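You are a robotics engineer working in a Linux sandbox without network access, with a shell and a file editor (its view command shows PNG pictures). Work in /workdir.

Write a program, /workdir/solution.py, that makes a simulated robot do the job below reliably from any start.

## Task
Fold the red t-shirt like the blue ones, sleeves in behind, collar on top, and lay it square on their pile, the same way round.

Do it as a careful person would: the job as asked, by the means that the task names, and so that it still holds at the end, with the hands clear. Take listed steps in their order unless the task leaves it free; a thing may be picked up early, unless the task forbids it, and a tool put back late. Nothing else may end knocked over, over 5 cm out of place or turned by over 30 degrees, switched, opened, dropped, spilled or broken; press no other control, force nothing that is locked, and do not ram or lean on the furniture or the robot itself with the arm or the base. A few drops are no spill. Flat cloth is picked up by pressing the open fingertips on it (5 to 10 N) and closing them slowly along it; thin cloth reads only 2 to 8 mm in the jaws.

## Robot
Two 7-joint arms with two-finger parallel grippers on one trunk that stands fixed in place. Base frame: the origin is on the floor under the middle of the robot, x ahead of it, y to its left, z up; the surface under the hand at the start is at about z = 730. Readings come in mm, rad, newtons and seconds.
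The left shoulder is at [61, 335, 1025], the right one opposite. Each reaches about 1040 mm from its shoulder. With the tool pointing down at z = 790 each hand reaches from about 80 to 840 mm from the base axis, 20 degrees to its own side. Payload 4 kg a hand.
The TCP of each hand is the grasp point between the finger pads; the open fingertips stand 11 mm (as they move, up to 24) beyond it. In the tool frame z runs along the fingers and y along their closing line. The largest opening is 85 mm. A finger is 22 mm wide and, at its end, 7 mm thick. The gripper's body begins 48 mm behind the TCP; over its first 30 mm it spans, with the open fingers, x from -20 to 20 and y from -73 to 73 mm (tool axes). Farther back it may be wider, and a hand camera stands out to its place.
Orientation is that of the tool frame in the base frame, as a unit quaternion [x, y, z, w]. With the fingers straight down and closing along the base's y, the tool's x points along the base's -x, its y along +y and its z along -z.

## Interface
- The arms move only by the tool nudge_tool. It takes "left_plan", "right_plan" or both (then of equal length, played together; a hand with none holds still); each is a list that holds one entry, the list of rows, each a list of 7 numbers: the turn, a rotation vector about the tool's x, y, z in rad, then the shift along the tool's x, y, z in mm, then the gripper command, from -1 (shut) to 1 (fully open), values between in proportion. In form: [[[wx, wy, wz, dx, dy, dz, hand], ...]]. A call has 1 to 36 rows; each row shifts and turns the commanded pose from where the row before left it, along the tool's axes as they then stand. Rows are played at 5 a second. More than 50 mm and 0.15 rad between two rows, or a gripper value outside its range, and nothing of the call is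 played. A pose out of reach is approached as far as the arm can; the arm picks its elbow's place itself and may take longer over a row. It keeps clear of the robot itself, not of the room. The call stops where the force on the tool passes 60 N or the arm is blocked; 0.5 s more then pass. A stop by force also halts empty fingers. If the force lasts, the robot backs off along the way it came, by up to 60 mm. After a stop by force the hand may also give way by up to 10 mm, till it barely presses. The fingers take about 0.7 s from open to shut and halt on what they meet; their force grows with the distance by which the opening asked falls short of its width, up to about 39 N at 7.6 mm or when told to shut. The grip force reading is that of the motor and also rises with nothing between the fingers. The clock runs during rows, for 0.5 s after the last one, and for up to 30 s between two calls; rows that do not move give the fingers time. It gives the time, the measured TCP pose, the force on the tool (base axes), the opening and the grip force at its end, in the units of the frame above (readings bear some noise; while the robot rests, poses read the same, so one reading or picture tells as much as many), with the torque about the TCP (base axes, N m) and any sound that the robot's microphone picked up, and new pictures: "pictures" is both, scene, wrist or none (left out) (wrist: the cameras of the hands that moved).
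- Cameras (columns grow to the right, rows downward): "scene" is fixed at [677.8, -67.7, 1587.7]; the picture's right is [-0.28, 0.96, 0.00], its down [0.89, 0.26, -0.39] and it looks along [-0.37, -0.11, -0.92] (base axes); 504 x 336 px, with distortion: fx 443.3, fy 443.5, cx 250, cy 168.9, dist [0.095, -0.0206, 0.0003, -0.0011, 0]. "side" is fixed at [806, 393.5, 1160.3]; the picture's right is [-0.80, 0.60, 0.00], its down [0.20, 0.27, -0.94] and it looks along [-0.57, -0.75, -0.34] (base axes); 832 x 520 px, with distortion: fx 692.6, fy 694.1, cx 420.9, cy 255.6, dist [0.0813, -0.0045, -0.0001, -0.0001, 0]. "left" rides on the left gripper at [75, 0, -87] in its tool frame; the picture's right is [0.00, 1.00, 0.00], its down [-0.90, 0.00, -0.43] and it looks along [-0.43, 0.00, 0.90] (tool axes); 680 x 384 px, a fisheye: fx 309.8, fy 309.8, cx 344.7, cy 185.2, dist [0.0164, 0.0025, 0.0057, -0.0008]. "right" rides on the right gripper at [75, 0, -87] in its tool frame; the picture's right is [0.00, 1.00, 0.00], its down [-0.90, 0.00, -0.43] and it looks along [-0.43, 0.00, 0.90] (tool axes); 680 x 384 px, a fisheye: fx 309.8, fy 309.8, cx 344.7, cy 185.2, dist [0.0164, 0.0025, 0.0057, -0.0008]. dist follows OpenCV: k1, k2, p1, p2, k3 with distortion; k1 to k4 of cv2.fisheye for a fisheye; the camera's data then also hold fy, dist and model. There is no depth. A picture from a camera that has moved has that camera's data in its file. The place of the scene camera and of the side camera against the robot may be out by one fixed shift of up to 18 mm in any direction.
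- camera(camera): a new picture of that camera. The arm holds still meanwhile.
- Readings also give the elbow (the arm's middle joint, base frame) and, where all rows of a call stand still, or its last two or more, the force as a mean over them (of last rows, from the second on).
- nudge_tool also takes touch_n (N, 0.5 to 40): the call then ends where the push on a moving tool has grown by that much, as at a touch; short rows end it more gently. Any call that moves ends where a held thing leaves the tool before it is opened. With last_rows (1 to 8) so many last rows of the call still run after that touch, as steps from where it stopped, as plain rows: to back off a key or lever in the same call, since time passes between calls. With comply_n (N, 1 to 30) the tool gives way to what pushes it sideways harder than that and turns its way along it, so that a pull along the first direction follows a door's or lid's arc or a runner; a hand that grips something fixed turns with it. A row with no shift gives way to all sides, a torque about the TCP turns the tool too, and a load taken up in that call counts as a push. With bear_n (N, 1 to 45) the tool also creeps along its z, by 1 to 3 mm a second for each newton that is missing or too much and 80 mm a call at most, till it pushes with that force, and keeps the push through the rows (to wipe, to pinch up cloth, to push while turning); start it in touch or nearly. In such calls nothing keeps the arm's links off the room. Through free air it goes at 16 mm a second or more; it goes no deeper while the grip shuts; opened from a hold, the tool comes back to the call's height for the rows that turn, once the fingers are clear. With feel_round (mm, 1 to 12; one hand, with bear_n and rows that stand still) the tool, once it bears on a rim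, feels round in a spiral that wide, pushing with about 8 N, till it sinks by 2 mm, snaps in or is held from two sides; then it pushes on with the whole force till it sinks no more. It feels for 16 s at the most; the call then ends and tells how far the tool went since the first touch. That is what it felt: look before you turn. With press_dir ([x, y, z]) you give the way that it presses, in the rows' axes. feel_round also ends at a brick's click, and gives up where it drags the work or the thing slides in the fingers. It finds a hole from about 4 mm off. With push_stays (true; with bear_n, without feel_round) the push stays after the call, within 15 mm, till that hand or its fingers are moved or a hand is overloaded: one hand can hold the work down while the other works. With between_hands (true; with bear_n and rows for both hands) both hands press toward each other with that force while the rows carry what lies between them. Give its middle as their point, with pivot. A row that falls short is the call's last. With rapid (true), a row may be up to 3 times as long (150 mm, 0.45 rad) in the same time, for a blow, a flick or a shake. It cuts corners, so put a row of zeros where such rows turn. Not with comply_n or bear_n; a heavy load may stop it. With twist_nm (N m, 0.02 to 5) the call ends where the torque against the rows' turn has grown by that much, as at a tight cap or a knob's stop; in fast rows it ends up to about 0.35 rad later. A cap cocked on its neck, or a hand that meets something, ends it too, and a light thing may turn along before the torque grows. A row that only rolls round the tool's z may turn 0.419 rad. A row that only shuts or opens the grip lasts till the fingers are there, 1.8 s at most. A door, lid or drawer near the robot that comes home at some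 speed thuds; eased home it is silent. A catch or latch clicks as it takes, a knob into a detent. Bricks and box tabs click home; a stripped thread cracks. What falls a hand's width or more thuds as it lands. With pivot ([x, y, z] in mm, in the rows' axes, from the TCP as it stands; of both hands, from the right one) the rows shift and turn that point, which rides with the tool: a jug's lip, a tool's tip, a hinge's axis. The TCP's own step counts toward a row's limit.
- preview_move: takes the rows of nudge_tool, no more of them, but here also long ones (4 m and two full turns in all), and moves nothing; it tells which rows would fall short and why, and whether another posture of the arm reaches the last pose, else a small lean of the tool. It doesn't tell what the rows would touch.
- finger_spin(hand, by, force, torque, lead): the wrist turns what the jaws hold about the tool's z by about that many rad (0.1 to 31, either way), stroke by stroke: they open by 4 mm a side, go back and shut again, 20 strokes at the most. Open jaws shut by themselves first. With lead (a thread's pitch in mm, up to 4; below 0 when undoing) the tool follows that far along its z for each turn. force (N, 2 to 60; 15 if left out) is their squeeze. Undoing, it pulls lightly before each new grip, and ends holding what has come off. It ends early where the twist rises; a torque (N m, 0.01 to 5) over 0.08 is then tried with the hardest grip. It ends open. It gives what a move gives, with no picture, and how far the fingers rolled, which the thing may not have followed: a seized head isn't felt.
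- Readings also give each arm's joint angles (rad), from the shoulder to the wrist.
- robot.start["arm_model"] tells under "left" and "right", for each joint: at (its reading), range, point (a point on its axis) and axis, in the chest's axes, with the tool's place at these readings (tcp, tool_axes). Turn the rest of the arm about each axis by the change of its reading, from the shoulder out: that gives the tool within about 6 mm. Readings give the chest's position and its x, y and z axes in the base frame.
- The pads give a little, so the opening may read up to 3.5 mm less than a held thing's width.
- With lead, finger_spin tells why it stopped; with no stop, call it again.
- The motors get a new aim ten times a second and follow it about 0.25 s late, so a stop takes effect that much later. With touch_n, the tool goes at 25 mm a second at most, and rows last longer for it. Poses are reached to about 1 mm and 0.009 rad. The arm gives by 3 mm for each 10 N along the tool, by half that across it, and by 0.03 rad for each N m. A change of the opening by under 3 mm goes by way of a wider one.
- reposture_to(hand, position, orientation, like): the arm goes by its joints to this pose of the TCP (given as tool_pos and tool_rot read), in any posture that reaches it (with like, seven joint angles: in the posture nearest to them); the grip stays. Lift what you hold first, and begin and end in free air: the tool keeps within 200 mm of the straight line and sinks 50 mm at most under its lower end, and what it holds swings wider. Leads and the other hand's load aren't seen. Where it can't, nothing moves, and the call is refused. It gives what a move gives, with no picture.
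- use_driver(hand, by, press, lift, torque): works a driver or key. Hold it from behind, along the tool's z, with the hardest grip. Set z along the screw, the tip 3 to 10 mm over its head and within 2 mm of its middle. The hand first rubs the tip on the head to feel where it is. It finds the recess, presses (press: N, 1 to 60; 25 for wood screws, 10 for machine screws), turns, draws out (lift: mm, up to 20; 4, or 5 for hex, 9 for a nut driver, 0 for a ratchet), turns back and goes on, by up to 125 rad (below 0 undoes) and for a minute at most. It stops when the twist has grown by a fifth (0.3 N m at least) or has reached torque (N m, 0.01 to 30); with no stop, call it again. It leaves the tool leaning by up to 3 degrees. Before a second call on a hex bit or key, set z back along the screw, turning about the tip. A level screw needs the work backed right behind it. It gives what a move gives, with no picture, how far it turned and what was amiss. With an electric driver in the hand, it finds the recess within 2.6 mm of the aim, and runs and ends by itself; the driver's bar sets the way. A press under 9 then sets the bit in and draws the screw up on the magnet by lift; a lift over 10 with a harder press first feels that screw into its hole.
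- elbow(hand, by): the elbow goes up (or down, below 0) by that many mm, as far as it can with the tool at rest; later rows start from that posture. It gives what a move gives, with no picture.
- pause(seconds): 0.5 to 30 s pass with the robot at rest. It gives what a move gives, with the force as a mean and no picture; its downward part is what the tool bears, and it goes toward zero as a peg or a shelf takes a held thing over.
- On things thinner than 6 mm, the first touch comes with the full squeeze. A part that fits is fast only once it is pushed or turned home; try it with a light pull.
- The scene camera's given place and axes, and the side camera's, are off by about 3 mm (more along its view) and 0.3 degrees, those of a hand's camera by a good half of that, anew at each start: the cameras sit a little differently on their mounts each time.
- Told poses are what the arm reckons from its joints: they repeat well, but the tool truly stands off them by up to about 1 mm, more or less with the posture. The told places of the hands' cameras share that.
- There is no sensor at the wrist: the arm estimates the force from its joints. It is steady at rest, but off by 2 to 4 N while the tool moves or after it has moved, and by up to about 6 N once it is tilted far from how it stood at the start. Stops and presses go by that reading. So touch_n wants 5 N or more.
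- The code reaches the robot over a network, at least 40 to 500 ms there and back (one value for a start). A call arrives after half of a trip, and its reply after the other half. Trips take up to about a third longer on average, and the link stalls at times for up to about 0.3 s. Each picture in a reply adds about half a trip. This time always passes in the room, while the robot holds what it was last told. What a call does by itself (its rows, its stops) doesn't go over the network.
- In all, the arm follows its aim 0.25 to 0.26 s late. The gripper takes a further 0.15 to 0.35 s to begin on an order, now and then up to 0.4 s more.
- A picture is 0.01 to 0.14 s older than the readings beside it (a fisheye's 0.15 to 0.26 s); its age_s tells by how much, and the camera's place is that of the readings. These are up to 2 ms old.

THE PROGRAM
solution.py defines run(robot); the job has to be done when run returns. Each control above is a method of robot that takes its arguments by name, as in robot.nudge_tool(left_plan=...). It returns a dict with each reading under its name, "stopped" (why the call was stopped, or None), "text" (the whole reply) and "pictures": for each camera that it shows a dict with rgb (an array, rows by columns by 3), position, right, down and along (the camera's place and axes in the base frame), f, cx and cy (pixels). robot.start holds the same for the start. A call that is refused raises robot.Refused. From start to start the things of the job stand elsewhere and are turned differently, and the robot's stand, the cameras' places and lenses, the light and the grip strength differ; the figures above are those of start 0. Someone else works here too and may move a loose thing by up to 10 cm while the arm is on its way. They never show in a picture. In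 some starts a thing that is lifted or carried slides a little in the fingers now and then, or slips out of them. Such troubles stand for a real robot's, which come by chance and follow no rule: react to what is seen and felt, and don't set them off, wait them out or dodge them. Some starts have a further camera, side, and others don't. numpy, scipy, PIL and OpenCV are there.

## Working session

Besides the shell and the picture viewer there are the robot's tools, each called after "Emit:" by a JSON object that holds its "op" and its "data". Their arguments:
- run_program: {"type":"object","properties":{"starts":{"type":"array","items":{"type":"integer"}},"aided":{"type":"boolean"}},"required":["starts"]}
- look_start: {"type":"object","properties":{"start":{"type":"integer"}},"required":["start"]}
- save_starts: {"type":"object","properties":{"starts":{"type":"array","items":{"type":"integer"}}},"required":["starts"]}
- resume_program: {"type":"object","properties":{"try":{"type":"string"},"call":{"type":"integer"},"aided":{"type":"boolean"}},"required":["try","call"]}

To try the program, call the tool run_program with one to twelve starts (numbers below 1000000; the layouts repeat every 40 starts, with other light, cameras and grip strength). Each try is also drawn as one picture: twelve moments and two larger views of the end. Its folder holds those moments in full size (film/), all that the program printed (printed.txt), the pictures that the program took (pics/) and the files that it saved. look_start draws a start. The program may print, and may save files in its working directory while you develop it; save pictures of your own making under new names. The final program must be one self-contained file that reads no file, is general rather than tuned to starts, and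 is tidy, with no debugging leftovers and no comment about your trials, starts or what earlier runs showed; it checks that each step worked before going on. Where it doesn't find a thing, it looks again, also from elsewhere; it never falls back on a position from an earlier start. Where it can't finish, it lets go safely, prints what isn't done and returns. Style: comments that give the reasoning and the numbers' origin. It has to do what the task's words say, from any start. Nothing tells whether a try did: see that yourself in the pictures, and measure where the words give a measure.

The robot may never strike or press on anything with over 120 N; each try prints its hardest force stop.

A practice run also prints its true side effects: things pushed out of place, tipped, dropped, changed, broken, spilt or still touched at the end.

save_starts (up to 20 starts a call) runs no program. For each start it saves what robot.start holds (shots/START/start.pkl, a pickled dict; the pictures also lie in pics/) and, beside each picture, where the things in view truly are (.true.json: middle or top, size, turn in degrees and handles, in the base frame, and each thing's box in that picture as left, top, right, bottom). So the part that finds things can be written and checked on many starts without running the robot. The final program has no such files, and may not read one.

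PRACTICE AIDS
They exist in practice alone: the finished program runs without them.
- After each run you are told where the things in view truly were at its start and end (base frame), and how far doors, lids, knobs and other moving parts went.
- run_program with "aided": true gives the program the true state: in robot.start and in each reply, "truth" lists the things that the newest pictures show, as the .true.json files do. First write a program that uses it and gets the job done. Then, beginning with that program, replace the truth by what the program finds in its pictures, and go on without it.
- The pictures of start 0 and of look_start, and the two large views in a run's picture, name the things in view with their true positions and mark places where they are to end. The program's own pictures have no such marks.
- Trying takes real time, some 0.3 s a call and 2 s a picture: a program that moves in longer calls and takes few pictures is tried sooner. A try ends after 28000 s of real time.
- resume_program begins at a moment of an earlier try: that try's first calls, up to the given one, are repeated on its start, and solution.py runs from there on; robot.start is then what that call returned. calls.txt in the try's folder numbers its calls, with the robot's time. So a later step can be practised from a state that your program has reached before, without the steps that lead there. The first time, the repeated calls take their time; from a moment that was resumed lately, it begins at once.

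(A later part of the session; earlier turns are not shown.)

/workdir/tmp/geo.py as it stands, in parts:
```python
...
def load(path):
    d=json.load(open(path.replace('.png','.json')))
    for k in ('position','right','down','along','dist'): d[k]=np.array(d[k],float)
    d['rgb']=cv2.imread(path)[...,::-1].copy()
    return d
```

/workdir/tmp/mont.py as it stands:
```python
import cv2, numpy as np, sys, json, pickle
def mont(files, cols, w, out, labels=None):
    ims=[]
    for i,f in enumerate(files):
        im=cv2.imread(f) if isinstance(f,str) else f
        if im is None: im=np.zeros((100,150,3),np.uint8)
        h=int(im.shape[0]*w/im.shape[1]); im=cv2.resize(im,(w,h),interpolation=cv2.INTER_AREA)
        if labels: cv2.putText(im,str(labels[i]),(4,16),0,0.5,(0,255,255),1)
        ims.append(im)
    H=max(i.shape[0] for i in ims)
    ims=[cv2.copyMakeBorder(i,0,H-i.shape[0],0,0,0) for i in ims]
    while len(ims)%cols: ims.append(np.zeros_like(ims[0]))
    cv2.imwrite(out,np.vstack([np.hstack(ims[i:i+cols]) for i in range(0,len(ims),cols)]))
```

View /workdir/tmp/a.png

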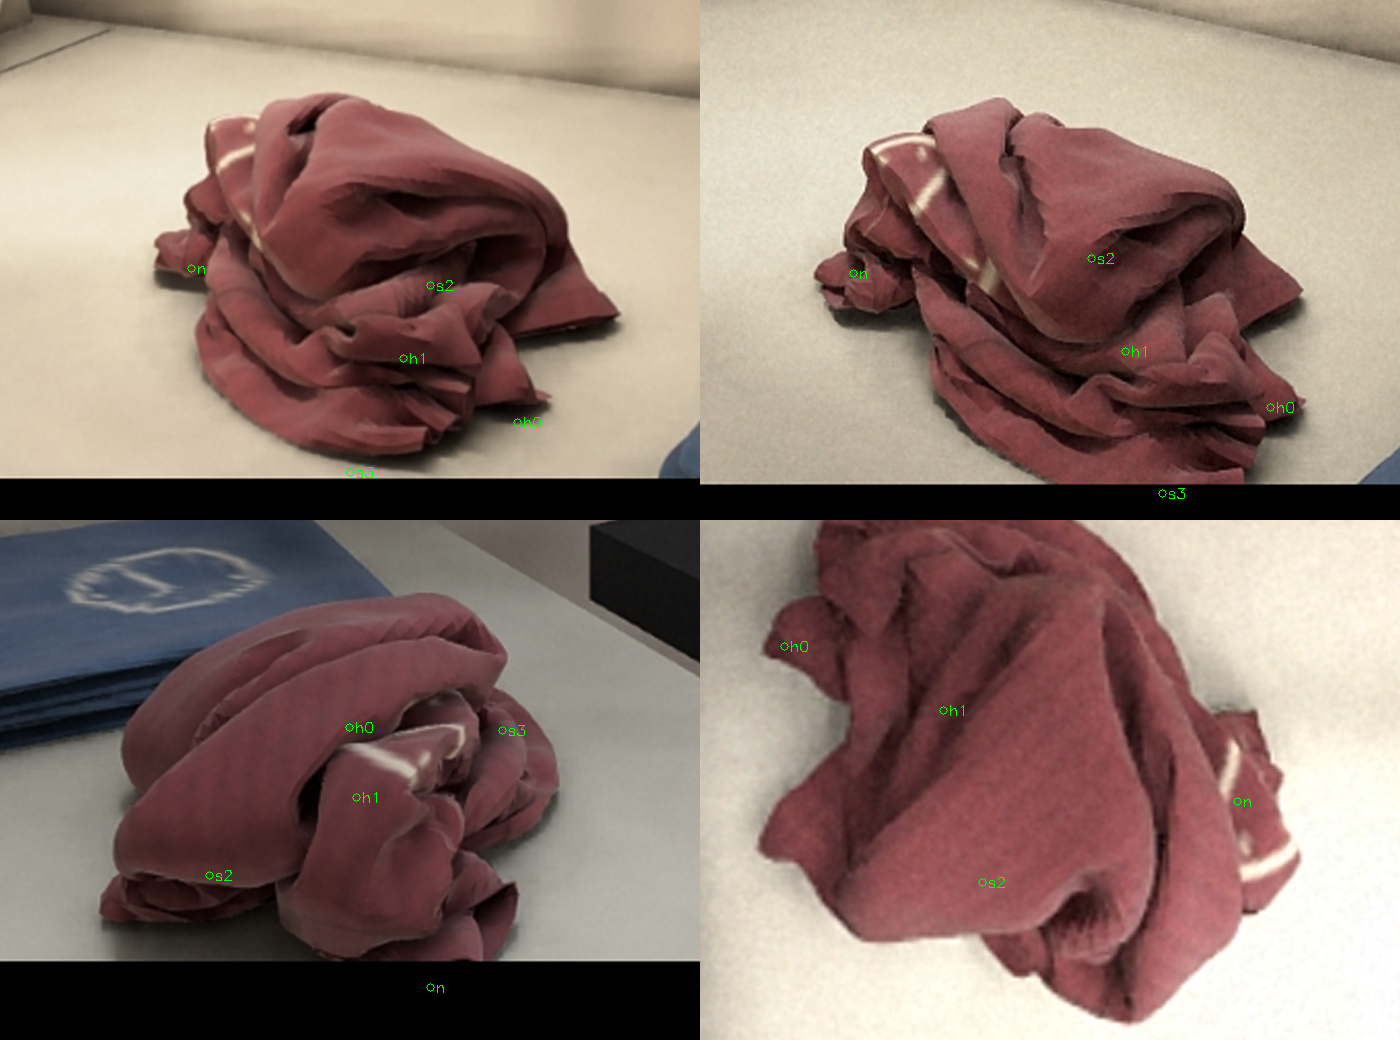

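```bash
cd /workdir; cat > dev/lib0.py <<'E'
import time
import cv2
import numpy as np
from scipy.spatial.transform import Rotation as Rot

HANDS = ("left", "right")
DOWN = np.diag([1.0, -1.0, -1.0])   # fingers down, camera on the far side
TABLE = 730.0

def att(roll=0.0, lean=0.0, toward=0.0):
    """attitude triple (deg): lean vector x, y and roll"""
    t = np.radians(toward)
    return np.array([lean * np.cos(t), lean * np.sin(t), roll], float)

def matrix(a):
    a = np.radians(a)
    return (Rot.from_rotvec([a[1], -a[0], 0]) * Rot.from_rotvec([0, 0, a[2]])).as_matrix() @ DOWN

def attitude(R, near=0.0):
    z = R[:, 2]
    lean = np.degrees(np.arctan2(np.hypot(z[0], z[1]), -z[2]))
    a = att(0, lean, np.degrees(np.arctan2(z[1], z[0])))
    x = matrix(a).T @ R[:, 0]
    roll = np.degrees(np.arctan2(-x[1], x[0]))
    a[2] = near + (roll - near + 180) % 360 - 180
    return a

def jaw(mm): return float(np.clip(mm / 42.5 - 1, -1, 1))

class Arms:
    def __init__(s, robot):
        s.robot = robot
        s.last = robot.start
        s.t0 = time.time()
        s.grip = {h: (jaw(robot.start[h + "_opening"]) if robot.start[h + "_opening"] > 20 else -1.0) for h in HANDS}
    def pos(s, h): return np.array(s.last[h + "_tool_pos"], float)
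    def rot(s, h): return Rot.from_quat(s.last[h + "_tool_rot"]).as_matrix()
    def att(s, h):
        q7 = np.degrees(s.last[h + "_joint angles"][6])
        return attitude(s.rot(h), near=(-q7 if h == "left" else q7) * 0.7)
    def call(s, name, **kw):
        r = getattr(s.robot, name)(**kw)
        if "left_tool_pos" in r: s.last = r
        if r.get("stopped"): print("  STOP", name, r["stopped"])
        for l in r["text"].split("\n"):
            if not l.split(":")[0].strip().endswith(("time", "_pos", "_rot", "_force", "_torque", "_opening", " angles", "_elbow", "tool's z of", "chest position", "chest axes", "taken")): print("   >", l[:260])
        return r
    def play(s, tracks, **kw):
        n = max(len(t) for t in tracks.values())
        r = None
        pics = kw.pop("pictures", None)
        for a in range(0, n, 36):
            args = {}
            for h, t in tracks.items():
                t = t + [t[-1]] * (n - len(t))
                p, R = s.pos(h), s.rot(h)
                rows = []
                for q, Q, g in t[a:a + 36]:
                    w = Rot.from_matrix(R.T @ Q).as_rotvec(); d = R.T @ (q - p)
                    k = 3 if kw.get("rapid") else 1
                    w *= min(1, 0.149 * k / (np.linalg.norm(w) + 1e-9)); d *= min(1, 49.5 * k / (np.linalg.norm(d) + 1e-9))
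                    rows.append([*w, *d, g])
                    p, R = p + R @ d, R @ Rot.from_rotvec(w).as_matrix()
                    s.grip[h] = g
                args[h + "_plan"] = [[[float(v) for v in row] for row in rows]]
            if pics and a + 36 >= n: args["pictures"] = pics
            r = s.call("nudge_tool", **args, **kw)
            if r["stopped"]: break
        return r
    def go(s, *legs, step=45.0, turn=7.0, **kw):
        """legs: dicts hand -> (pos|None, att|None, grip|None)"""
        hs = [h for h in HANDS if any(h in l for l in legs)]
        cur = {h: (s.pos(h), s.att(h), s.grip[h]) for h in hs}
        tr = {h: [] for h in hs}
        for l in legs:
            tgt = {}
            n = l.get("rows", 1)
            for h in hs:
                t = list(l.get(h, ())) + [None] * 3
                tgt[h] = tuple(cur[h][i] if t[i] is None else np.array(t[i], float) for i in range(3))
                n = max(n, int(np.ceil(np.linalg.norm(tgt[h][0] - cur[h][0]) / l.get("step", step))),
                        int(np.ceil(np.linalg.norm(tgt[h][1] - cur[h][1]) / l.get("turn", turn))))
            for h in hs:
                for i in range(1, n + 1):
                    p, a, g = (c + (t - c) * i / n for c, t in zip(cur[h], tgt[h]))
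                    tr[h].append((p, matrix(a), float(g)))
            cur = tgt
        r = s.play(tr, **kw)
        for h in hs:
            e = np.linalg.norm(s.pos(h) - cur[h][0])
            if e > 8 and not kw.get("touch_n") and not kw.get("bear_n"): print("  short", h, round(e), cur[h][0], s.pos(h))
        return r
    def red(s):
        for t in s.last.get("truth", []) or []:
            if "red t" in t["name"]: return t
    def info(s, tag=""):
        r = s.last
        print(tag, f"t={r['time']} real={time.time()-s.t0:.0f}", *[f"{h[0]}:{np.round(r[h+'_tool_pos']).astype(int).tolist()} Fz{r[h+'_ft_force'][2]} o{r[h+'_opening']} g{r[h+'_grip_force']} q7={r[h+'_joint angles'][6]:.1f}" for h in HANDS])
        t = s.red()
        if t: print("    ", np.array(t["own_corners"] + [t["neck"]], int).tolist(), t["lies_open"], t["top_z"])

def pinch(A, spots, opening=50, force=7, rows=5, z0=TABLE + 45):
    """spots: hand -> (xy, attitude)"""
    A.go({h: ([*p[:2], z0 + 90], a, jaw(opening)) for h, (p, a) in spots.items()},
         {h: ([*p[:2], z0],) for h, (p, a) in spots.items()}, {"rows": 1}); A.info("above")
    A.go({**{h: () for h in spots}, "rows": 8}, bear_n=force); A.info("bear")
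    A.go({**{h: (None, None, -1) for h in spots}, "rows": rows}, bear_n=force, pictures="wrist"); A.info("shut")
E
cat > dev/e2.py <<'E'
def run(robot):
    A = Arms(robot); A.info("start"); print("wall", time.time() % 10000)
    red = A.red()
    c = np.array(red["centre"]); oc = np.array(red["own_corners"]); neck = np.array(red["neck"])
    which = {546: 0, 461: 1, 544: 2, 543: 3}[int(c[0])]
    print("exp", which, A.att("left"), A.att("right"))
    def hd(v): return np.degrees(np.arctan2(v[1], v[0]))
    def wrap(a, mid=0): return (a - mid + 90) % 180 - 90 + mid
    A.go({"left": ([420, 380, 1100], att(-30)), "right": ([450, -300, 1100], att(30))}, turn=8, pictures="wrist"); A.info("turned")
    if which in (0, 3):
        out = oc[0] - c; out[2] = 0; out /= np.linalg.norm(out)
        roll = wrap(hd(out) + (0 if which == 0 else 90), 30)
        pinch(A, {"right": (oc[0] + (0 if which == 0 else 5) * out, att(roll))}, opening=60 if which == 0 else 40, rows=4 if which == 0 else 1)
        A.go({"right": ([oc[0][0], oc[0][1], 1000],)}, {"right": ([560, c[1], 1700], att(0, 100, 20)), "left": ([250, c[1] + 480, 1150], att(-60, 110, -57))}, {"rows": 5}, pictures="both"); A.info("lift")
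    elif which == 1:
        pinch(A, {"left": (neck, att(wrap(hd(neck - c), -30)))}, opening=85, rows=2, z0=TABLE + 50)
        A.go({"left": ([neck[0], neck[1], 1000],)}, {"left": ([560, c[1] + 100, 1600], att(0, 100, -20)), "right": ([250, c[1] - 380, 1150], att(60, 110, 57))}, {"rows": 5}, pictures="both"); A.info("lift")
    elif which == 2:
        out = oc[3] - c; out[2] = 0; out /= np.linalg.norm(out)
        pinch(A, {"right": (oc[3] - 5 * out, att(wrap(hd(out) + 90, 30)))}, opening=40, rows=2)
        A.go({"right": ([oc[3][0], oc[3][1], 1000],)}, {"right": ([560, c[1], 1700], att(0, 100, 20)), "left": ([250, c[1] + 480, 1150], att(-60, 110, -57))}, {"rows": 5}, pictures="both"); A.info("lift")
    print("wall", time.time() % 10000)
E
cat dev/lib0.py dev/e2.py > solution.py; python3 - <<'E'
import pickle, numpy as np
exec(open('dev/lib0.py').read())
for i in range(40):
    d=pickle.load(open(f'shots/{i}/start.pkl','rb'))
    if i<3: print([ (h,np.round(d['arm_model'][h]['axis'][6])) for h in HANDS])
    print(i,[np.round(d[h+'_joint angles'],1).tolist() for h in HANDS]) if i<14 else 0
print(attitude(matrix([30,-50,70])), matrix(att(0,90,0)).round(2))
E
```

```text
[('left', array([ 0., -0., -1.])), ('right', array([-0.,  0.,  1.]))]
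0 [[0.3, 0.4, -0.4, 1.4, 0.2, 1.4, 2.5], [0.7, 0.3, 1.2, 1.6, -0.3, 1.4, -2.6]]
[('left', array([-0.,  0., -1.])), ('right', array([-0., -0.,  1.]))]
1 [[0.2, 0.6, -0.5, 1.2, 0.3, 1.4, 2.5], [2.1, -0.7, 1.3, 1.7, 0.7, 1.6, 2.4]]
[('left', array([-0., -0., -1.])), ('right', array([ 0., -0.,  1.]))]
2 [[-0.0, 0.4, -0.4, 1.4, 0.2, 1.4, 2.7], [-0.4, 0.6, -1.0, 1.5, 0.5, 1.3, 2.5]]
3 [[0.2, 0.3, -0.4, 1.3, 0.1, 1.5, 2.5], [-0.3, 0.5, -0.9, 1.4, 0.4, 1.4, 2.5]]
4 [[-0.3, 0.4, -0.7, 1.6, 0.3, 1.3, 2.7], [0.0, 0.4, -0.7, 1.4, 0.2, 1.4, 2.4]]
5 [[0.8, 0.2, 1.0, 1.5, -0.2, 1.5, -3.0], [-0.0, 0.4, -0.7, 1.4, 0.2, 1.4, 2.4]]
6 [[0.7, 0.4, -0.1, 1.5, 0.1, 1.3, 2.3], [-0.4, 0.2, 0.3, 1.5, -0.1, 1.4, -2.4]]
7 [[0.0, 0.3, -0.5, 1.5, 0.1, 1.4, 2.6], [-0.3, 0.5, -0.9, 1.4, 0.4, 1.4, 2.5]]
8 [[-0.4, 0.5, -1.0, 1.5, 0.4, 1.4, 2.5], [-0.2, 0.6, -0.8, 1.4, 0.4, 1.4, 2.5]]
9 [[-0.1, 0.5, -0.7, 1.3, 0.3, 1.4, 2.5], [-0.6, 0.6, -1.3, 1.5, 0.6, 1.5, 2.4]]
10 [[0.8, 0.4, -0.0, 1.5, 0.0, 1.3, 2.3], [-0.0, 0.4, 0.7, 1.4, -0.2, 1.4, -2.4]]
11 [[-0.3, 0.4, -0.8, 1.4, 0.3, 1.4, 2.6], [-0.2, 0.3, -0.8, 1.4, 0.2, 1.5, 2.5]]
12 [[2.4, -0.7, 1.4, 1.5, 0.7, 1.8, 2.3], [0.1, 0.3, -0.5, 1.3, 0.2, 1.5, 2.5]]
13 [[0.1, 0.5, -0.5, 1.4, 0.2, 1.3, 2.6], [-0.8, 0.7, -1.5, 1.6, 0.7, 1.5, 2.4]]
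[ 30. -50.  70.] [[ 0.  0.  1.]
 [ 0. -1.  0.]
 [ 1.  0. -0.]]
```

Emit:
{"op": "run_program", "data": {"starts": [3,21,32,9], "aided": true}}

```text
start 3: the program ran to its end; ended at 24 s after 5 calls; force stops 0; side effects: work shirt is still touched; picture: runs/005_start3/film.png
truly, at the start (base frame, mm): red t-shirt middle [546.0, -11.0, 769.0], its own corners (two of the hem, then the upper outer ends) [[495.0, -133.0, 732.0], [524.0, -56.0, 732.0], [613.0, -27.0, 731.0], [420.0, -83.0, 731.0]], the middle of its top edge [562.0, 110.0, 732.0], 14% lying open; folded blue t-shirt middle [539.0, -388.0, 759.0], turned -87.0 degrees; folded blue t-shirt middle [554.0, -380.0, 739.0], turned -90.0 degrees
truly, at the end (base frame, mm): red t-shirt middle [598.0, 2.0, 1305.0], its own corners (two of the hem, then the upper outer ends) [[582.0, -2.0, 1703.0], [546.0, -44.0, 1300.0], [624.0, -24.0, 982.0], [548.0, -32.0, 1214.0]], the middle of its top edge [565.0, 66.0, 1066.0], 7% lying open; eye loupe middle [316.0, 470.0, 748.0], turned -90.0 degrees; grease pot middle [316.0, 540.0, 749.0], turned -90.0 degrees; winding key middle [381.0, 420.0, 774.0], turned -90.0 degrees; blue cell middle [381.0, 480.0, 755.0], turned -90.0 degrees; blue cell middle [391.0, 555.0, 755.0], turned -90.0 degrees; oil bottle middle [396.0, 620.0, 766.0], turned -90.0 degrees
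start t=0.0 real=0 l:[446, 113, 1101] Fz0.0 o85.3 g0.1 q7=2.5 r:[501, -210, 1028] Fz0.0 o85.3 g0.2 q7=2.5
     [[495, -133, 732], [524, -56, 732], [613, -27, 731], [420, -83, 731], [562, 110, 732]] 0.14 842.0
wall 45.94542646408081
exp 0 [   0.            0.         -179.88540848] [1.14591521e-01 0.00000000e+00 1.80000000e+02]
turned t=4.5 real=7 l:[420, 380, 1099] Fz1.4 o85.3 g0.0 q7=0.7 r:[450, -300, 1100] Fz-0.8 o85.3 g0.0 q7=0.4
     [[495, -133, 732], [524, -56, 732], [613, -27, 731], [420, -83, 731], [562, 110, 732]] 0.14 842.0
above t=7.5 real=13 l:[420, 380, 1099] Fz0.0 o85.3 g0.0 q7=0.7 r:[496, -133, 775] Fz-0.4 o60.1 g0.2 q7=0.4
     [[495, -133, 732], [524, -56, 732], [613, -27, 731], [420, -83, 731], [562, 110, 732]] 0.14 842.0
   > left_mean force: [0.0, 1.16, 0.42]
   > right_mean force: [0.6, 0.09, -0.09]
bear t=9.8 real=26 l:[420, 380, 1099] Fz1.3 o85.3 g0.1 q7=0.7 r:[496, -133, 751] Fz2.2 o60.5 g0.6 q7=0.4
     [[495, -133, 732], [524, -56, 732], [613, -27, 731], [420, -83, 731], [562, 110, 732]] 0.14 842.0
   > left_mean force: [-0.12, 0.83, -0.51]
   > right_mean force: [-1.94, 0.57, 7.31]
shut t=17.2 real=120 l:[420, 380, 1099] Fz-0.2 o85.3 g0.0 q7=0.7 r:[495, -131, 756] Fz6.7 o6.1 g2.9 q7=0.4
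     [[497, -127, 734], [524, -56, 732], [613, -27, 731], [426, -91, 731], [562, 110, 732]] 0.14 842.0
   > left_mean force: [2.69, 0.35, 0.96]
   > right_mean force: [-1.04, 0.82, -1.27]
lift t=23.9 real=197 l:[249, 469, 1150] Fz1.4 o85.3 g0.0 q7=2.8 r:[562, -7, 1696] Fz-2.1 o4.0 g25.0 q7=-1.0
     [[582, -2, 1703], [547, -46, 1300], [619, -27, 982], [549, -35, 1214], [567, 69, 1066]] 0.07 1729.0
wall 243.19479036331177

start 21: the program ran to its end; ended at 18 s after 5 calls; force stops 1, the hardest at 60 N; side effects: work shirt is still touched; picture: runs/005_start21/film.png
truly, at the start (base frame, mm): red t-shirt middle [461.0, -60.0, 769.0], its own corners (two of the hem, then the upper outer ends) [[408.0, -182.0, 732.0], [438.0, -105.0, 732.0], [528.0, -78.0, 731.0], [334.0, -131.0, 731.0]], the middle of its top edge [479.0, 60.0, 732.0], 14% lying open; folded blue t-shirt middle [505.0, -373.0, 759.0], turned -86.0 degrees; winding key middle [381.0, 420.0, 774.0], turned -90.0 degrees; folded blue t-shirt middle [520.0, -364.0, 739.0], turned -88.0 degrees
truly, at the end (base frame, mm): red t-shirt middle [545.0, 16.0, 1087.0], its own corners (two of the hem, then the upper outer ends) [[553.0, 23.0, 772.0], [625.0, -6.0, 788.0], [584.0, 51.0, 1044.0], [474.0, 47.0, 1024.0]], the middle of its top edge [540.0, 37.0, 1256.0], 7% lying open; folded blue t-shirt middle [505.0, -373.0, 759.0], turned -86.0 degrees; folded blue t-shirt middle [520.0, -364.0, 739.0], turned -88.0 degrees
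start t=0.0 real=0 l:[440, 134, 1052] Fz0.0 o85.2 g0.0 q7=2.5 r:[415, -197, 1109] Fz0.0 o85.2 g0.1 q7=2.5
     [[408, -182, 732], [438, -105, 732], [528, -78, 731], [334, -131, 731], [479, 60, 732]] 0.14 842.0
wall 44.4689667224884
exp 1 [   0.    0. -180.] [1.14591483e-01 1.14591483e-01 1.80000000e+02]
turned t=4.5 real=7 l:[420, 380, 1100] Fz-0.2 o85.2 g0.0 q7=0.7 r:[450, -300, 1100] Fz-0.1 o85.2 g0.0 q7=0.3
     [[408, -182, 732], [438, -105, 732], [528, -78, 731], [334, -131, 731], [479, 60, 732]] 0.14 842.0
above t=8.1 real=14 l:[479, 60, 779] Fz-0.4 o85.2 g0.1 q7=0.8 r:[450, -300, 1100] Fz-1.3 o85.2 g0.1 q7=0.4
     [[408, -182, 732], [438, -105, 732], [528, -78, 731], [334, -131, 731], [478, 60, 732]] 0.14 842.0
   > left_mean force: [-0.36, -1.28, 0.12]
   > right_mean force: [-0.54, -1.8, -1.29]
bear t=10.4 real=29 l:[478, 60, 754] Fz1.0 o85.2 g0.1 q7=0.8 r:[450, -300, 1100] Fz-0.9 o85.2 g0.0 q7=0.4
     [[408, -182, 732], [438, -105, 732], [528, -78, 731], [334, -131, 731], [478, 60, 732]] 0.14 842.0
   > left_mean force: [-2.3, -0.97, 8.15]
   > right_mean force: [0.23, -0.78, -0.34]
shut t=13.8 real=79 l:[479, 60, 757] Fz6.7 o7.2 g30.8 q7=0.8 r:[450, -300, 1100] Fz-0.4 o85.2 g0.0 q7=0.4
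     [[408, -182, 732], [438, -105, 732], [528, -78, 731], [334, -131, 731], [479, 50, 731]] 0.14 842.0
  STOP nudge_tool stopped in row 17 (right hand): the force on the tool passed its limit at 60 N (the readings are from after the stop); the commanded pose is now the measured one
   > the right forearm leant on something, up to 18 N
   > stops so far: 1, the hardest at 60 N
   > stopped in row 17 (right hand): the force on the tool passed its limit at 60 N (the readings are from after the stop); the commanded pose is now the measured one
  short left 330 [ 560.   40. 1600.] [ 515.1   50.3 1273.5]
  short right 135 [ 250. -440. 1150.] [ 357.2 -363.  1123.3]
lift t=18.0 real=158 l:[515, 50, 1274] Fz-0.7 o6.3 g28.0 q7=0.2 r:[357, -363, 1123] Fz-1.6 o85.2 g0.1 q7=1.9
     [[560, -17, 774], [627, -2, 790], [574, 48, 1046], [469, 53, 1028], [539, 37, 1259]] 0.08 1314.0
wall 202.15010786056519

start 32: the program ran to its end; ended at 24 s after 5 calls; force stops 0; side effects: work shirt is still touched; picture: runs/005_start32/film.png
truly, at the start (base frame, mm): red t-shirt middle [544.0, -26.0, 769.0], its own corners (two of the hem, then the upper outer ends) [[470.0, -135.0, 732.0], [513.0, -65.0, 732.0], [606.0, -55.0, 731.0], [406.0, -72.0, 731.0]], the middle of its top edge [584.0, 89.0, 732.0], 14% lying open; folded blue t-shirt middle [499.0, -366.0, 759.0], turned -95.0 degrees; folded blue t-shirt middle [516.0, -369.0, 739.0], turned -97.0 degrees; winding key middle [381.0, 420.0, 774.0], turned -90.0 degrees
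truly, at the end (base frame, mm): red t-shirt middle [589.0, -17.0, 1275.0], its own corners (two of the hem, then the upper outer ends) [[579.0, 75.0, 1153.0], [483.0, 5.0, 928.0], [561.0, -111.0, 1009.0], [597.0, 0.0, 1690.0]], the middle of its top edge [672.0, -15.0, 1337.0], 9% lying open
start t=0.0 real=0 l:[434, 152, 1093] Fz0.0 o85.2 g0.1 q7=2.6 r:[474, -266, 1021] Fz0.0 o85.2 g0.1 q7=2.5
     [[470, -135, 732], [513, -65, 732], [606, -55, 731], [406, -72, 731], [584, 89, 732]] 0.14 842.0
wall 45.79336857795715
exp 2 [   0.            0.         -179.88540848] [  0.   0. 180.]
turned t=4.4 real=7 l:[420, 381, 1100] Fz0.5 o85.2 g0.0 q7=0.7 r:[450, -300, 1101] Fz-0.8 o85.2 g0.1 q7=0.3
     [[470, -135, 732], [513, -65, 732], [606, -55, 731], [406, -72, 731], [584, 89, 732]] 0.14 842.0
above t=8.1 real=15 l:[420, 381, 1100] Fz0.1 o85.2 g0.0 q7=0.7 r:[408, -70, 774] Fz0.8 o40.4 g0.0 q7=0.6
     [[470, -135, 732], [513, -65, 732], [606, -55, 731], [406, -72, 731], [584, 89, 732]] 0.14 842.0
   > left_mean force: [-1.48, 0.38, -0.28]
   > right_mean force: [-0.61, 0.55, 1.46]
bear t=10.3 real=30 l:[420, 380, 1100] Fz-0.4 o85.2 g0.0 q7=0.7 r:[409, -71, 761] Fz3.9 o40.4 g0.9 q7=0.5
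     [[470, -136, 732], [513, -65, 732], [606, -55, 731], [405, -74, 736], [584, 89, 732]] 0.14 841.0
   > left_mean force: [-0.21, -0.23, -0.07]
   > right_mean force: [-0.41, 0.84, 6.78]
shut t=16.9 real=147 l:[420, 380, 1100] Fz0.0 o85.2 g0.0 q7=0.7 r:[410, -70, 759] Fz7.5 o2.4 g11.2 q7=0.5
     [[469, -136, 732], [513, -66, 732], [606, -55, 731], [407, -70, 732], [581, 89, 732]] 0.14 840.0
   > left_mean force: [4.03, -1.18, -0.48]
   > right_mean force: [2.32, -1.38, -0.14]
lift t=24.2 real=223 l:[249, 453, 1150] Fz-0.5 o85.2 g0.0 q7=2.8 r:[565, -25, 1695] Fz-0.1 o2.0 g9.4 q7=-1.0
     [[571, 71, 1153], [481, -9, 929], [572, -116, 1010], [595, 0, 1690], [671, -6, 1337]] 0.09 1703.0
wall 268.82663011550903

start 9: the program ran to its end; ended at 20 s after 5 calls; force stops 0; side effects: none; picture: runs/005_start9/film.png
truly, at the start (base frame, mm): red t-shirt middle [543.0, -49.0, 769.0], its own corners (two of the hem, then the upper outer ends) [[541.0, -182.0, 732.0], [540.0, -99.0, 732.0], [612.0, -40.0, 731.0], [453.0, -163.0, 731.0]], the middle of its top edge [514.0, 69.0, 732.0], 14% lying open; folded blue t-shirt middle [472.0, -406.0, 759.0], turned -89.0 degrees; folded blue t-shirt middle [489.0, -402.0, 739.0], turned -92.0 degrees; winding key middle [381.0, 370.0, 774.0], turned -90.0 degrees; blue cell middle [381.0, 430.0, 755.0], turned -90.0 degrees; duster middle [554.0, 483.0, 748.0], its own corners [[636.0, 547.0, 741.0], [645.0, 456.0, 737.0], [479.0, 489.0, 731.0], [536.0, 576.0, 731.0]], 25% lying open; eye loupe middle [316.0, 420.0, 748.0], turned -90.0 degrees
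truly, at the end (base frame, mm): red t-shirt middle [543.0, -50.0, 769.0], its own corners (two of the hem, then the upper outer ends) [[540.0, -186.0, 733.0], [540.0, -99.0, 732.0], [612.0, -40.0, 731.0], [453.0, -163.0, 731.0]], the middle of its top edge [514.0, 69.0, 732.0], 14% lying open
start t=0.0 real=0 l:[518, 166, 1033] Fz0.0 o85.1 g0.1 q7=2.5 r:[483, -250, 1052] Fz0.0 o85.1 g0.2 q7=2.4
     [[541, -182, 732], [540, -99, 732], [612, -40, 731], [453, -163, 731], [514, 69, 732]] 0.14 842.0
wall 45.20811700820923
exp 3 [ 7.01670696e-18 -1.14591521e-01 -1.80000000e+02] [1.14591483e-01 1.14591483e-01 1.80000000e+02]
turned t=4.5 real=7 l:[420, 380, 1099] Fz0.0 o85.1 g0.0 q7=0.6 r:[450, -300, 1100] Fz-0.4 o85.1 g0.0 q7=0.3
     [[541, -182, 732], [540, -99, 732], [612, -40, 731], [453, -163, 731], [514, 69, 732]] 0.14 842.0
above t=7.6 real=13 l:[420, 380, 1099] Fz1.2 o85.1 g0.0 q7=0.6 r:[541, -188, 774] Fz1.1 o40.3 g0.0 q7=-0.6
     [[541, -182, 732], [540, -99, 732], [612, -40, 731], [453, -163, 731], [514, 69, 732]] 0.14 842.0
   > left_mean force: [-0.06, -0.38, 1.36]
   > right_mean force: [0.35, 0.55, 2.18]
bear t=9.9 real=26 l:[420, 380, 1099] Fz1.5 o85.1 g0.1 q7=0.6 r:[541, -188, 762] Fz3.2 o40.9 g0.1 q7=-0.7
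     [[540, -182, 731], [540, -99, 732], [612, -40, 731], [453, -163, 731], [514, 69, 732]] 0.14 842.0
shut t=12.8 real=52 l:[420, 380, 1099] Fz1.0 o85.1 g0.0 q7=0.6 r:[541, -188, 758] Fz5.6 o0.0 g14.9 q7=-0.7
     [[540, -187, 730], [540, -99, 732], [612, -40, 731], [453, -163, 731], [514, 69, 732]] 0.14 842.0
   > left_mean force: [0.18, -4.99, 3.12]
   > right_mean force: [-0.9, -3.1, 0.16]
lift t=19.2 real=77 l:[250, 431, 1151] Fz3.1 o85.1 g0.1 q7=2.9 r:[563, -47, 1696] Fz-0.2 o0.0 g15.3 q7=-0.9
     [[540, -186, 733], [540, -99, 732], [612, -40, 731], [453, -163, 731], [514, 69, 732]] 0.14 842.0
wall 122.4779098033905
```

```bash
cd /workdir; for d in runs/00[5-9]*; do echo == $d; cat $d/printed.txt; done
```

```text
== runs/005_start21
start t=0.0 real=0 l:[440, 134, 1052] Fz0.0 o85.2 g0.0 q7=2.5 r:[415, -197, 1109] Fz0.0 o85.2 g0.1 q7=2.5
     [[408, -182, 732], [438, -105, 732], [528, -78, 731], [334, -131, 731], [479, 60, 732]] 0.14 842.0
wall 44.4689667224884
exp 1 [   0.    0. -180.] [1.14591483e-01 1.14591483e-01 1.80000000e+02]
turned t=4.5 real=7 l:[420, 380, 1100] Fz-0.2 o85.2 g0.0 q7=0.7 r:[450, -300, 1100] Fz-0.1 o85.2 g0.0 q7=0.3
     [[408, -182, 732], [438, -105, 732], [528, -78, 731], [334, -131, 731], [479, 60, 732]] 0.14 842.0
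above t=8.1 real=14 l:[479, 60, 779] Fz-0.4 o85.2 g0.1 q7=0.8 r:[450, -300, 1100] Fz-1.3 o85.2 g0.1 q7=0.4
     [[408, -182, 732], [438, -105, 732], [528, -78, 731], [334, -131, 731], [478, 60, 732]] 0.14 842.0
   > left_mean force: [-0.36, -1.28, 0.12]
   > right_mean force: [-0.54, -1.8, -1.29]
bear t=10.4 real=29 l:[478, 60, 754] Fz1.0 o85.2 g0.1 q7=0.8 r:[450, -300, 1100] Fz-0.9 o85.2 g0.0 q7=0.4
     [[408, -182, 732], [438, -105, 732], [528, -78, 731], [334, -131, 731], [478, 60, 732]] 0.14 842.0
   > left_mean force: [-2.3, -0.97, 8.15]
   > right_mean force: [0.23, -0.78, -0.34]
shut t=13.8 real=79 l:[479, 60, 757] Fz6.7 o7.2 g30.8 q7=0.8 r:[450, -300, 1100] Fz-0.4 o85.2 g0.0 q7=0.4
     [[408, -182, 732], [438, -105, 732], [528, -78, 731], [334, -131, 731], [479, 50, 731]] 0.14 842.0
  STOP nudge_tool stopped in row 17 (right hand): the force on the tool passed its limit at 60 N (the readings are from after the stop); the commanded pose is now the measured one
   > the right forearm leant on something, up to 18 N
   > stops so far: 1, the hardest at 60 N
   > stopped in row 17 (right hand): the force on the tool passed its limit at 60 N (the readings are from after the stop); the commanded pose is now the measured one
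  short left 330 [ 560.   40. 1600.] [ 515.1   50.3 1273.5]
  short right 135 [ 250. -440. 1150.] [ 357.2 -363.  1123.3]
lift t=18.0 real=158 l:[515, 50, 1274] Fz-0.7 o6.3 g28.0 q7=0.2 r:[357, -363, 1123] Fz-1.6 o85.2 g0.1 q7=1.9
     [[560, -17, 774], [627, -2, 790], [574, 48, 1046], [469, 53, 1028], [539, 37, 1259]] 0.08 1314.0
wall 202.15010786056519
== runs/005_start3
start t=0.0 real=0 l:[446, 113, 1101] Fz0.0 o85.3 g0.1 q7=2.5 r:[501, -210, 1028] Fz0.0 o85.3 g0.2 q7=2.5
     [[495, -133, 732], [524, -56, 732], [613, -27, 731], [420, -83, 731], [562, 110, 732]] 0.14 842.0
wall 45.94542646408081
exp 0 [   0.            0.         -179.88540848] [1.14591521e-01 0.00000000e+00 1.80000000e+02]
turned t=4.5 real=7 l:[420, 380, 1099] Fz1.4 o85.3 g0.0 q7=0.7 r:[450, -300, 1100] Fz-0.8 o85.3 g0.0 q7=0.4
     [[495, -133, 732], [524, -56, 732], [613, -27, 731], [420, -83, 731], [562, 110, 732]] 0.14 842.0
above t=7.5 real=13 l:[420, 380, 1099] Fz0.0 o85.3 g0.0 q7=0.7 r:[496, -133, 775] Fz-0.4 o60.1 g0.2 q7=0.4
     [[495, -133, 732], [524, -56, 732], [613, -27, 731], [420, -83, 731], [562, 110, 732]] 0.14 842.0
   > left_mean force: [0.0, 1.16, 0.42]
   > right_mean force: [0.6, 0.09, -0.09]
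bear t=9.8 real=26 l:[420, 380, 1099] Fz1.3 o85.3 g0.1 q7=0.7 r:[496, -133, 751] Fz2.2 o60.5 g0.6 q7=0.4
     [[495, -133, 732], [524, -56, 732], [613, -27, 731], [420, -83, 731], [562, 110, 732]] 0.14 842.0
   > left_mean force: [-0.12, 0.83, -0.51]
   > right_mean force: [-1.94, 0.57, 7.31]
shut t=17.2 real=120 l:[420, 380, 1099] Fz-0.2 o85.3 g0.0 q7=0.7 r:[495, -131, 756] Fz6.7 o6.1 g2.9 q7=0.4
     [[497, -127, 734], [524, -56, 732], [613, -27, 731], [426, -91, 731], [562, 110, 732]] 0.14 842.0
   > left_mean force: [2.69, 0.35, 0.96]
   > right_mean force: [-1.04, 0.82, -1.27]
lift t=23.9 real=197 l:[249, 469, 1150] Fz1.4 o85.3 g0.0 q7=2.8 r:[562, -7, 1696] Fz-2.1 o4.0 g25.0 q7=-1.0
     [[582, -2, 1703], [547, -46, 1300], [619, -27, 982], [549, -35, 1214], [567, 69, 1066]] 0.07 1729.0
wall 243.19479036331177
== runs/005_start32
start t=0.0 real=0 l:[434, 152, 1093] Fz0.0 o85.2 g0.1 q7=2.6 r:[474, -266, 1021] Fz0.0 o85.2 g0.1 q7=2.5
     [[470, -135, 732], [513, -65, 732], [606, -55, 731], [406, -72, 731], [584, 89, 732]] 0.14 842.0
wall 45.79336857795715
exp 2 [   0.            0.         -179.88540848] [  0.   0. 180.]
turned t=4.4 real=7 l:[420, 381, 1100] Fz0.5 o85.2 g0.0 q7=0.7 r:[450, -300, 1101] Fz-0.8 o85.2 g0.1 q7=0.3
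     [[470, -135, 732], [513, -65, 732], [606, -55, 731], [406, -72, 731], [584, 89, 732]] 0.14 842.0
above t=8.1 real=15 l:[420, 381, 1100] Fz0.1 o85.2 g0.0 q7=0.7 r:[408, -70, 774] Fz0.8 o40.4 g0.0 q7=0.6
     [[470, -135, 732], [513, -65, 732], [606, -55, 731], [406, -72, 731], [584, 89, 732]] 0.14 842.0
   > left_mean force: [-1.48, 0.38, -0.28]
   > right_mean force: [-0.61, 0.55, 1.46]
bear t=10.3 real=30 l:[420, 380, 1100] Fz-0.4 o85.2 g0.0 q7=0.7 r:[409, -71, 761] Fz3.9 o40.4 g0.9 q7=0.5
     [[470, -136, 732], [513, -65, 732], [606, -55, 731], [405, -74, 736], [584, 89, 732]] 0.14 841.0
   > left_mean force: [-0.21, -0.23, -0.07]
   > right_mean force: [-0.41, 0.84, 6.78]
shut t=16.9 real=147 l:[420, 380, 1100] Fz0.0 o85.2 g0.0 q7=0.7 r:[410, -70, 759] Fz7.5 o2.4 g11.2 q7=0.5
     [[469, -136, 732], [513, -66, 732], [606, -55, 731], [407, -70, 732], [581, 89, 732]] 0.14 840.0
   > left_mean force: [4.03, -1.18, -0.48]
   > right_mean force: [2.32, -1.38, -0.14]
lift t=24.2 real=223 l:[249, 453, 1150] Fz-0.5 o85.2 g0.0 q7=2.8 r:[565, -25, 1695] Fz-0.1 o2.0 g9.4 q7=-1.0
     [[571, 71, 1153], [481, -9, 929], [572, -116, 1010], [595, 0, 1690], [671, -6, 1337]] 0.09 1703.0
wall 268.82663011550903
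== runs/005_start9
start t=0.0 real=0 l:[518, 166, 1033] Fz0.0 o85.1 g0.1 q7=2.5 r:[483, -250, 1052] Fz0.0 o85.1 g0.2 q7=2.4
     [[541, -182, 732], [540, -99, 732], [612, -40, 731], [453, -163, 731], [514, 69, 732]] 0.14 842.0
wall 45.20811700820923
exp 3 [ 7.01670696e-18 -1.14591521e-01 -1.80000000e+02] [1.14591483e-01 1.14591483e-01 1.80000000e+02]
turned t=4.5 real=7 l:[420, 380, 1099] Fz0.0 o85.1 g0.0 q7=0.6 r:[450, -300, 1100] Fz-0.4 o85.1 g0.0 q7=0.3
     [[541, -182, 732], [540, -99, 732], [612, -40, 731], [453, -163, 731], [514, 69, 732]] 0.14 842.0
above t=7.6 real=13 l:[420, 380, 1099] Fz1.2 o85.1 g0.0 q7=0.6 r:[541, -188, 774] Fz1.1 o40.3 g0.0 q7=-0.6
     [[541, -182, 732], [540, -99, 732], [612, -40, 731], [453, -163, 731], [514, 69, 732]] 0.14 842.0
   > left_mean force: [-0.06, -0.38, 1.36]
   > right_mean force: [0.35, 0.55, 2.18]
bear t=9.9 real=26 l:[420, 380, 1099] Fz1.5 o85.1 g0.1 q7=0.6 r:[541, -188, 762] Fz3.2 o40.9 g0.1 q7=-0.7
     [[540, -182, 731], [540, -99, 732], [612, -40, 731], [453, -163, 731], [514, 69, 732]] 0.14 842.0
shut t=12.8 real=52 l:[420, 380, 1099] Fz1.0 o85.1 g0.0 q7=0.6 r:[541, -188, 758] Fz5.6 o0.0 g14.9 q7=-0.7
     [[540, -187, 730], [540, -99, 732], [612, -40, 731], [453, -163, 731], [514, 69, 732]] 0.14 842.0
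   > left_mean force: [0.18, -4.99, 3.12]
   > right_mean force: [-0.9, -3.1, 0.16]
lift t=19.2 real=77 l:[250, 431, 1151] Fz3.1 o85.1 g0.1 q7=2.9 r:[563, -47, 1696] Fz-0.2 o0.0 g15.3 q7=-0.9
     [[540, -186, 733], [540, -99, 732], [612, -40, 731], [453, -163, 731], [514, 69, 732]] 0.14 842.0
wall 122.4779098033905
```

```bash
cd /workdir; ls runs/005_start3/pics | tr '\n' ' '; python3 - <<'E'
import sys; sys.path.insert(0,'tmp')
from mont import *
fs=['runs/005_start3/pics/005_left.png','runs/005_start32/pics/005_left.png','runs/005_start3/pics/004_right.png','runs/005_start3/pics/005_right.png','runs/005_start9/pics/004_right.png','runs/005_start32/pics/004_right.png']
mont(fs,2,680,'tmp/a.png',fs)
E
```

```text
000_left.json 000_left.png 000_right.json 000_right.png 000_scene.json 000_scene.png 000_side.json 000_side.png 001_left.json 001_left.png 001_right.json 001_right.png 005_right.json 005_right.png 007_left.json 007_left.png 007_right.json 007_right.png 007_scene.json 007_scene.png [ WARN:0@0.010] global loadsave.cpp:275 findDecoder imread_('runs/005_start3/pics/005_left.png'): can't open/read file: check file path/integrity
[ WARN:0@0.011] global loadsave.cpp:275 findDecoder imread_('runs/005_start32/pics/005_left.png'): can't open/read file: check file path/integrity
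[ WARN:0@0.011] global loadsave.cpp:275 findDecoder imread_('runs/005_start3/pics/004_right.png'): can't open/read file: check file path/integrity
[ WARN:0@0.019] global loadsave.cpp:275 findDecoder imread_('runs/005_start9/pics/004_right.png'): can't open/read file: check file path/integrity
[ WARN:0@0.020] global loadsave.cpp:275 findDecoder imread_('runs/005_start32/pics/004_right.png'): can't open/read file: check file path/integrity
```

View /workdir/tmp/a.png

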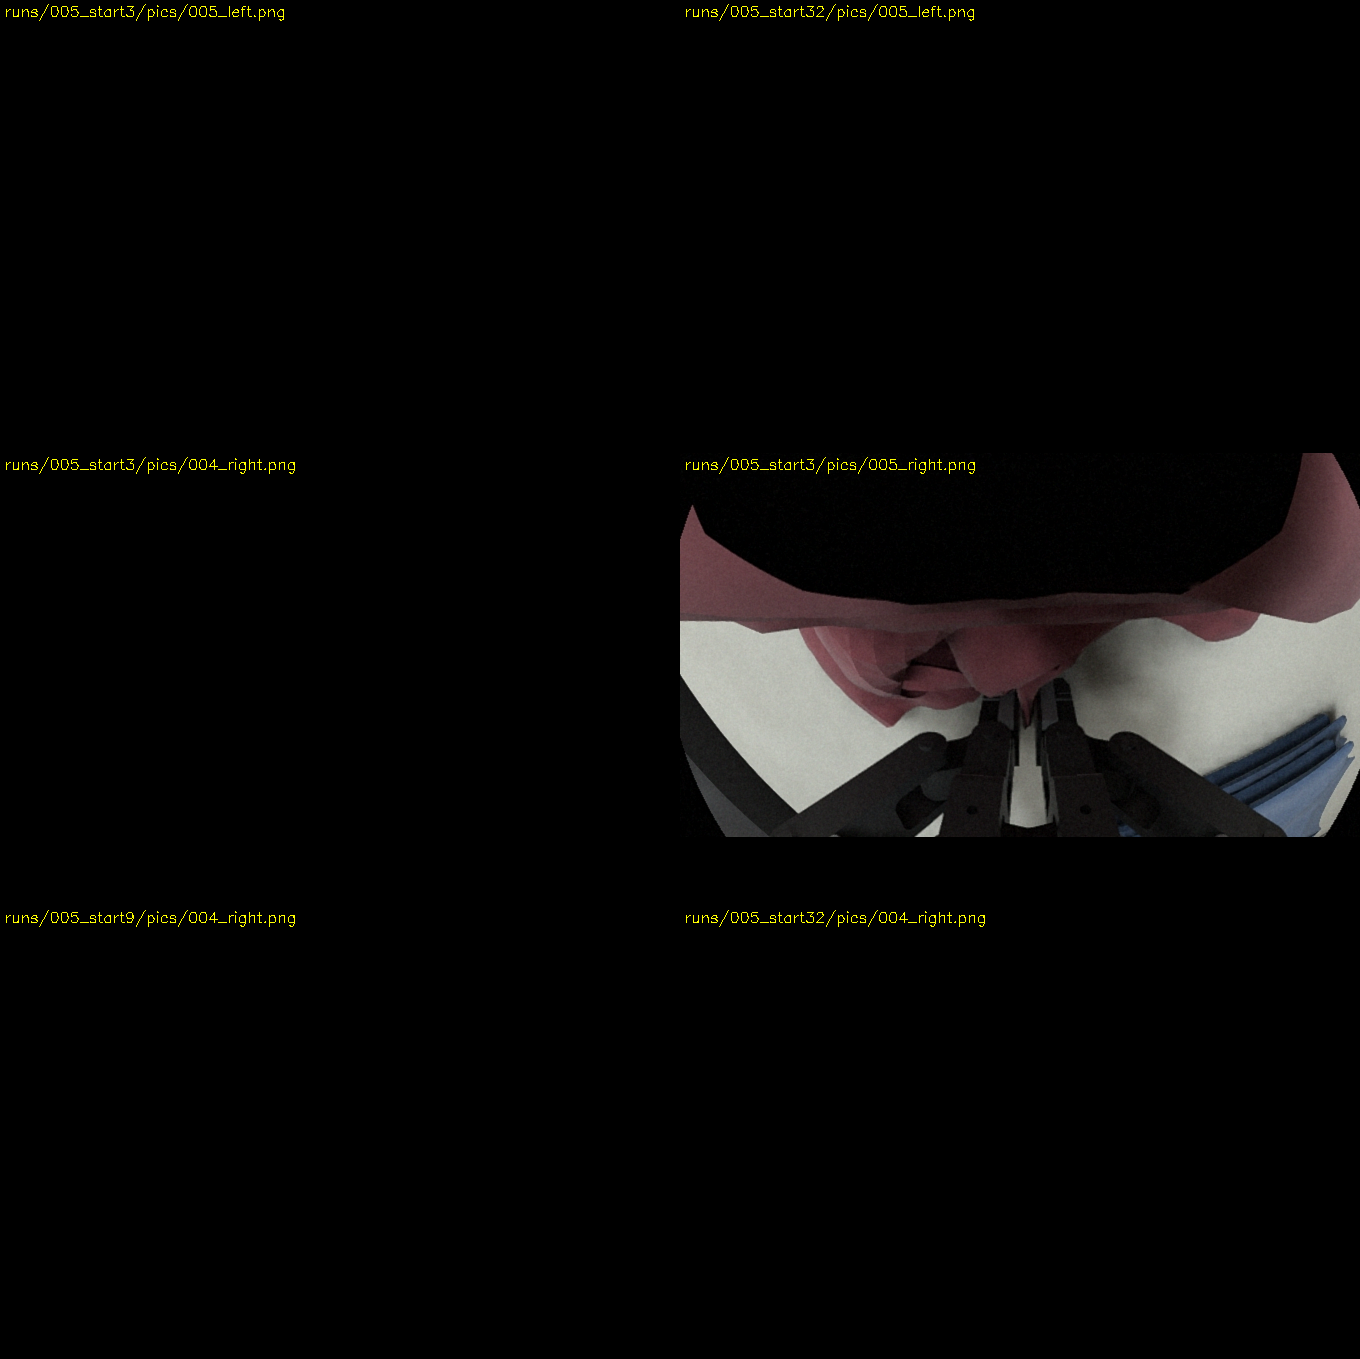

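```bash
cd /workdir; python3 - <<'E'
import sys,glob; sys.path.insert(0,'tmp')
from mont import *
L=lambda d,c,i=-1: sorted(glob.glob(f'runs/{d}/pics/*_{c}.png'))[i]
fs=[L('005_start3','left'),L('005_start32','left'),L('005_start3','right'),L('005_start9','right',-2)]
mont(fs,2,680,'tmp/a.png',fs)
E
```

```text
(no output)
```

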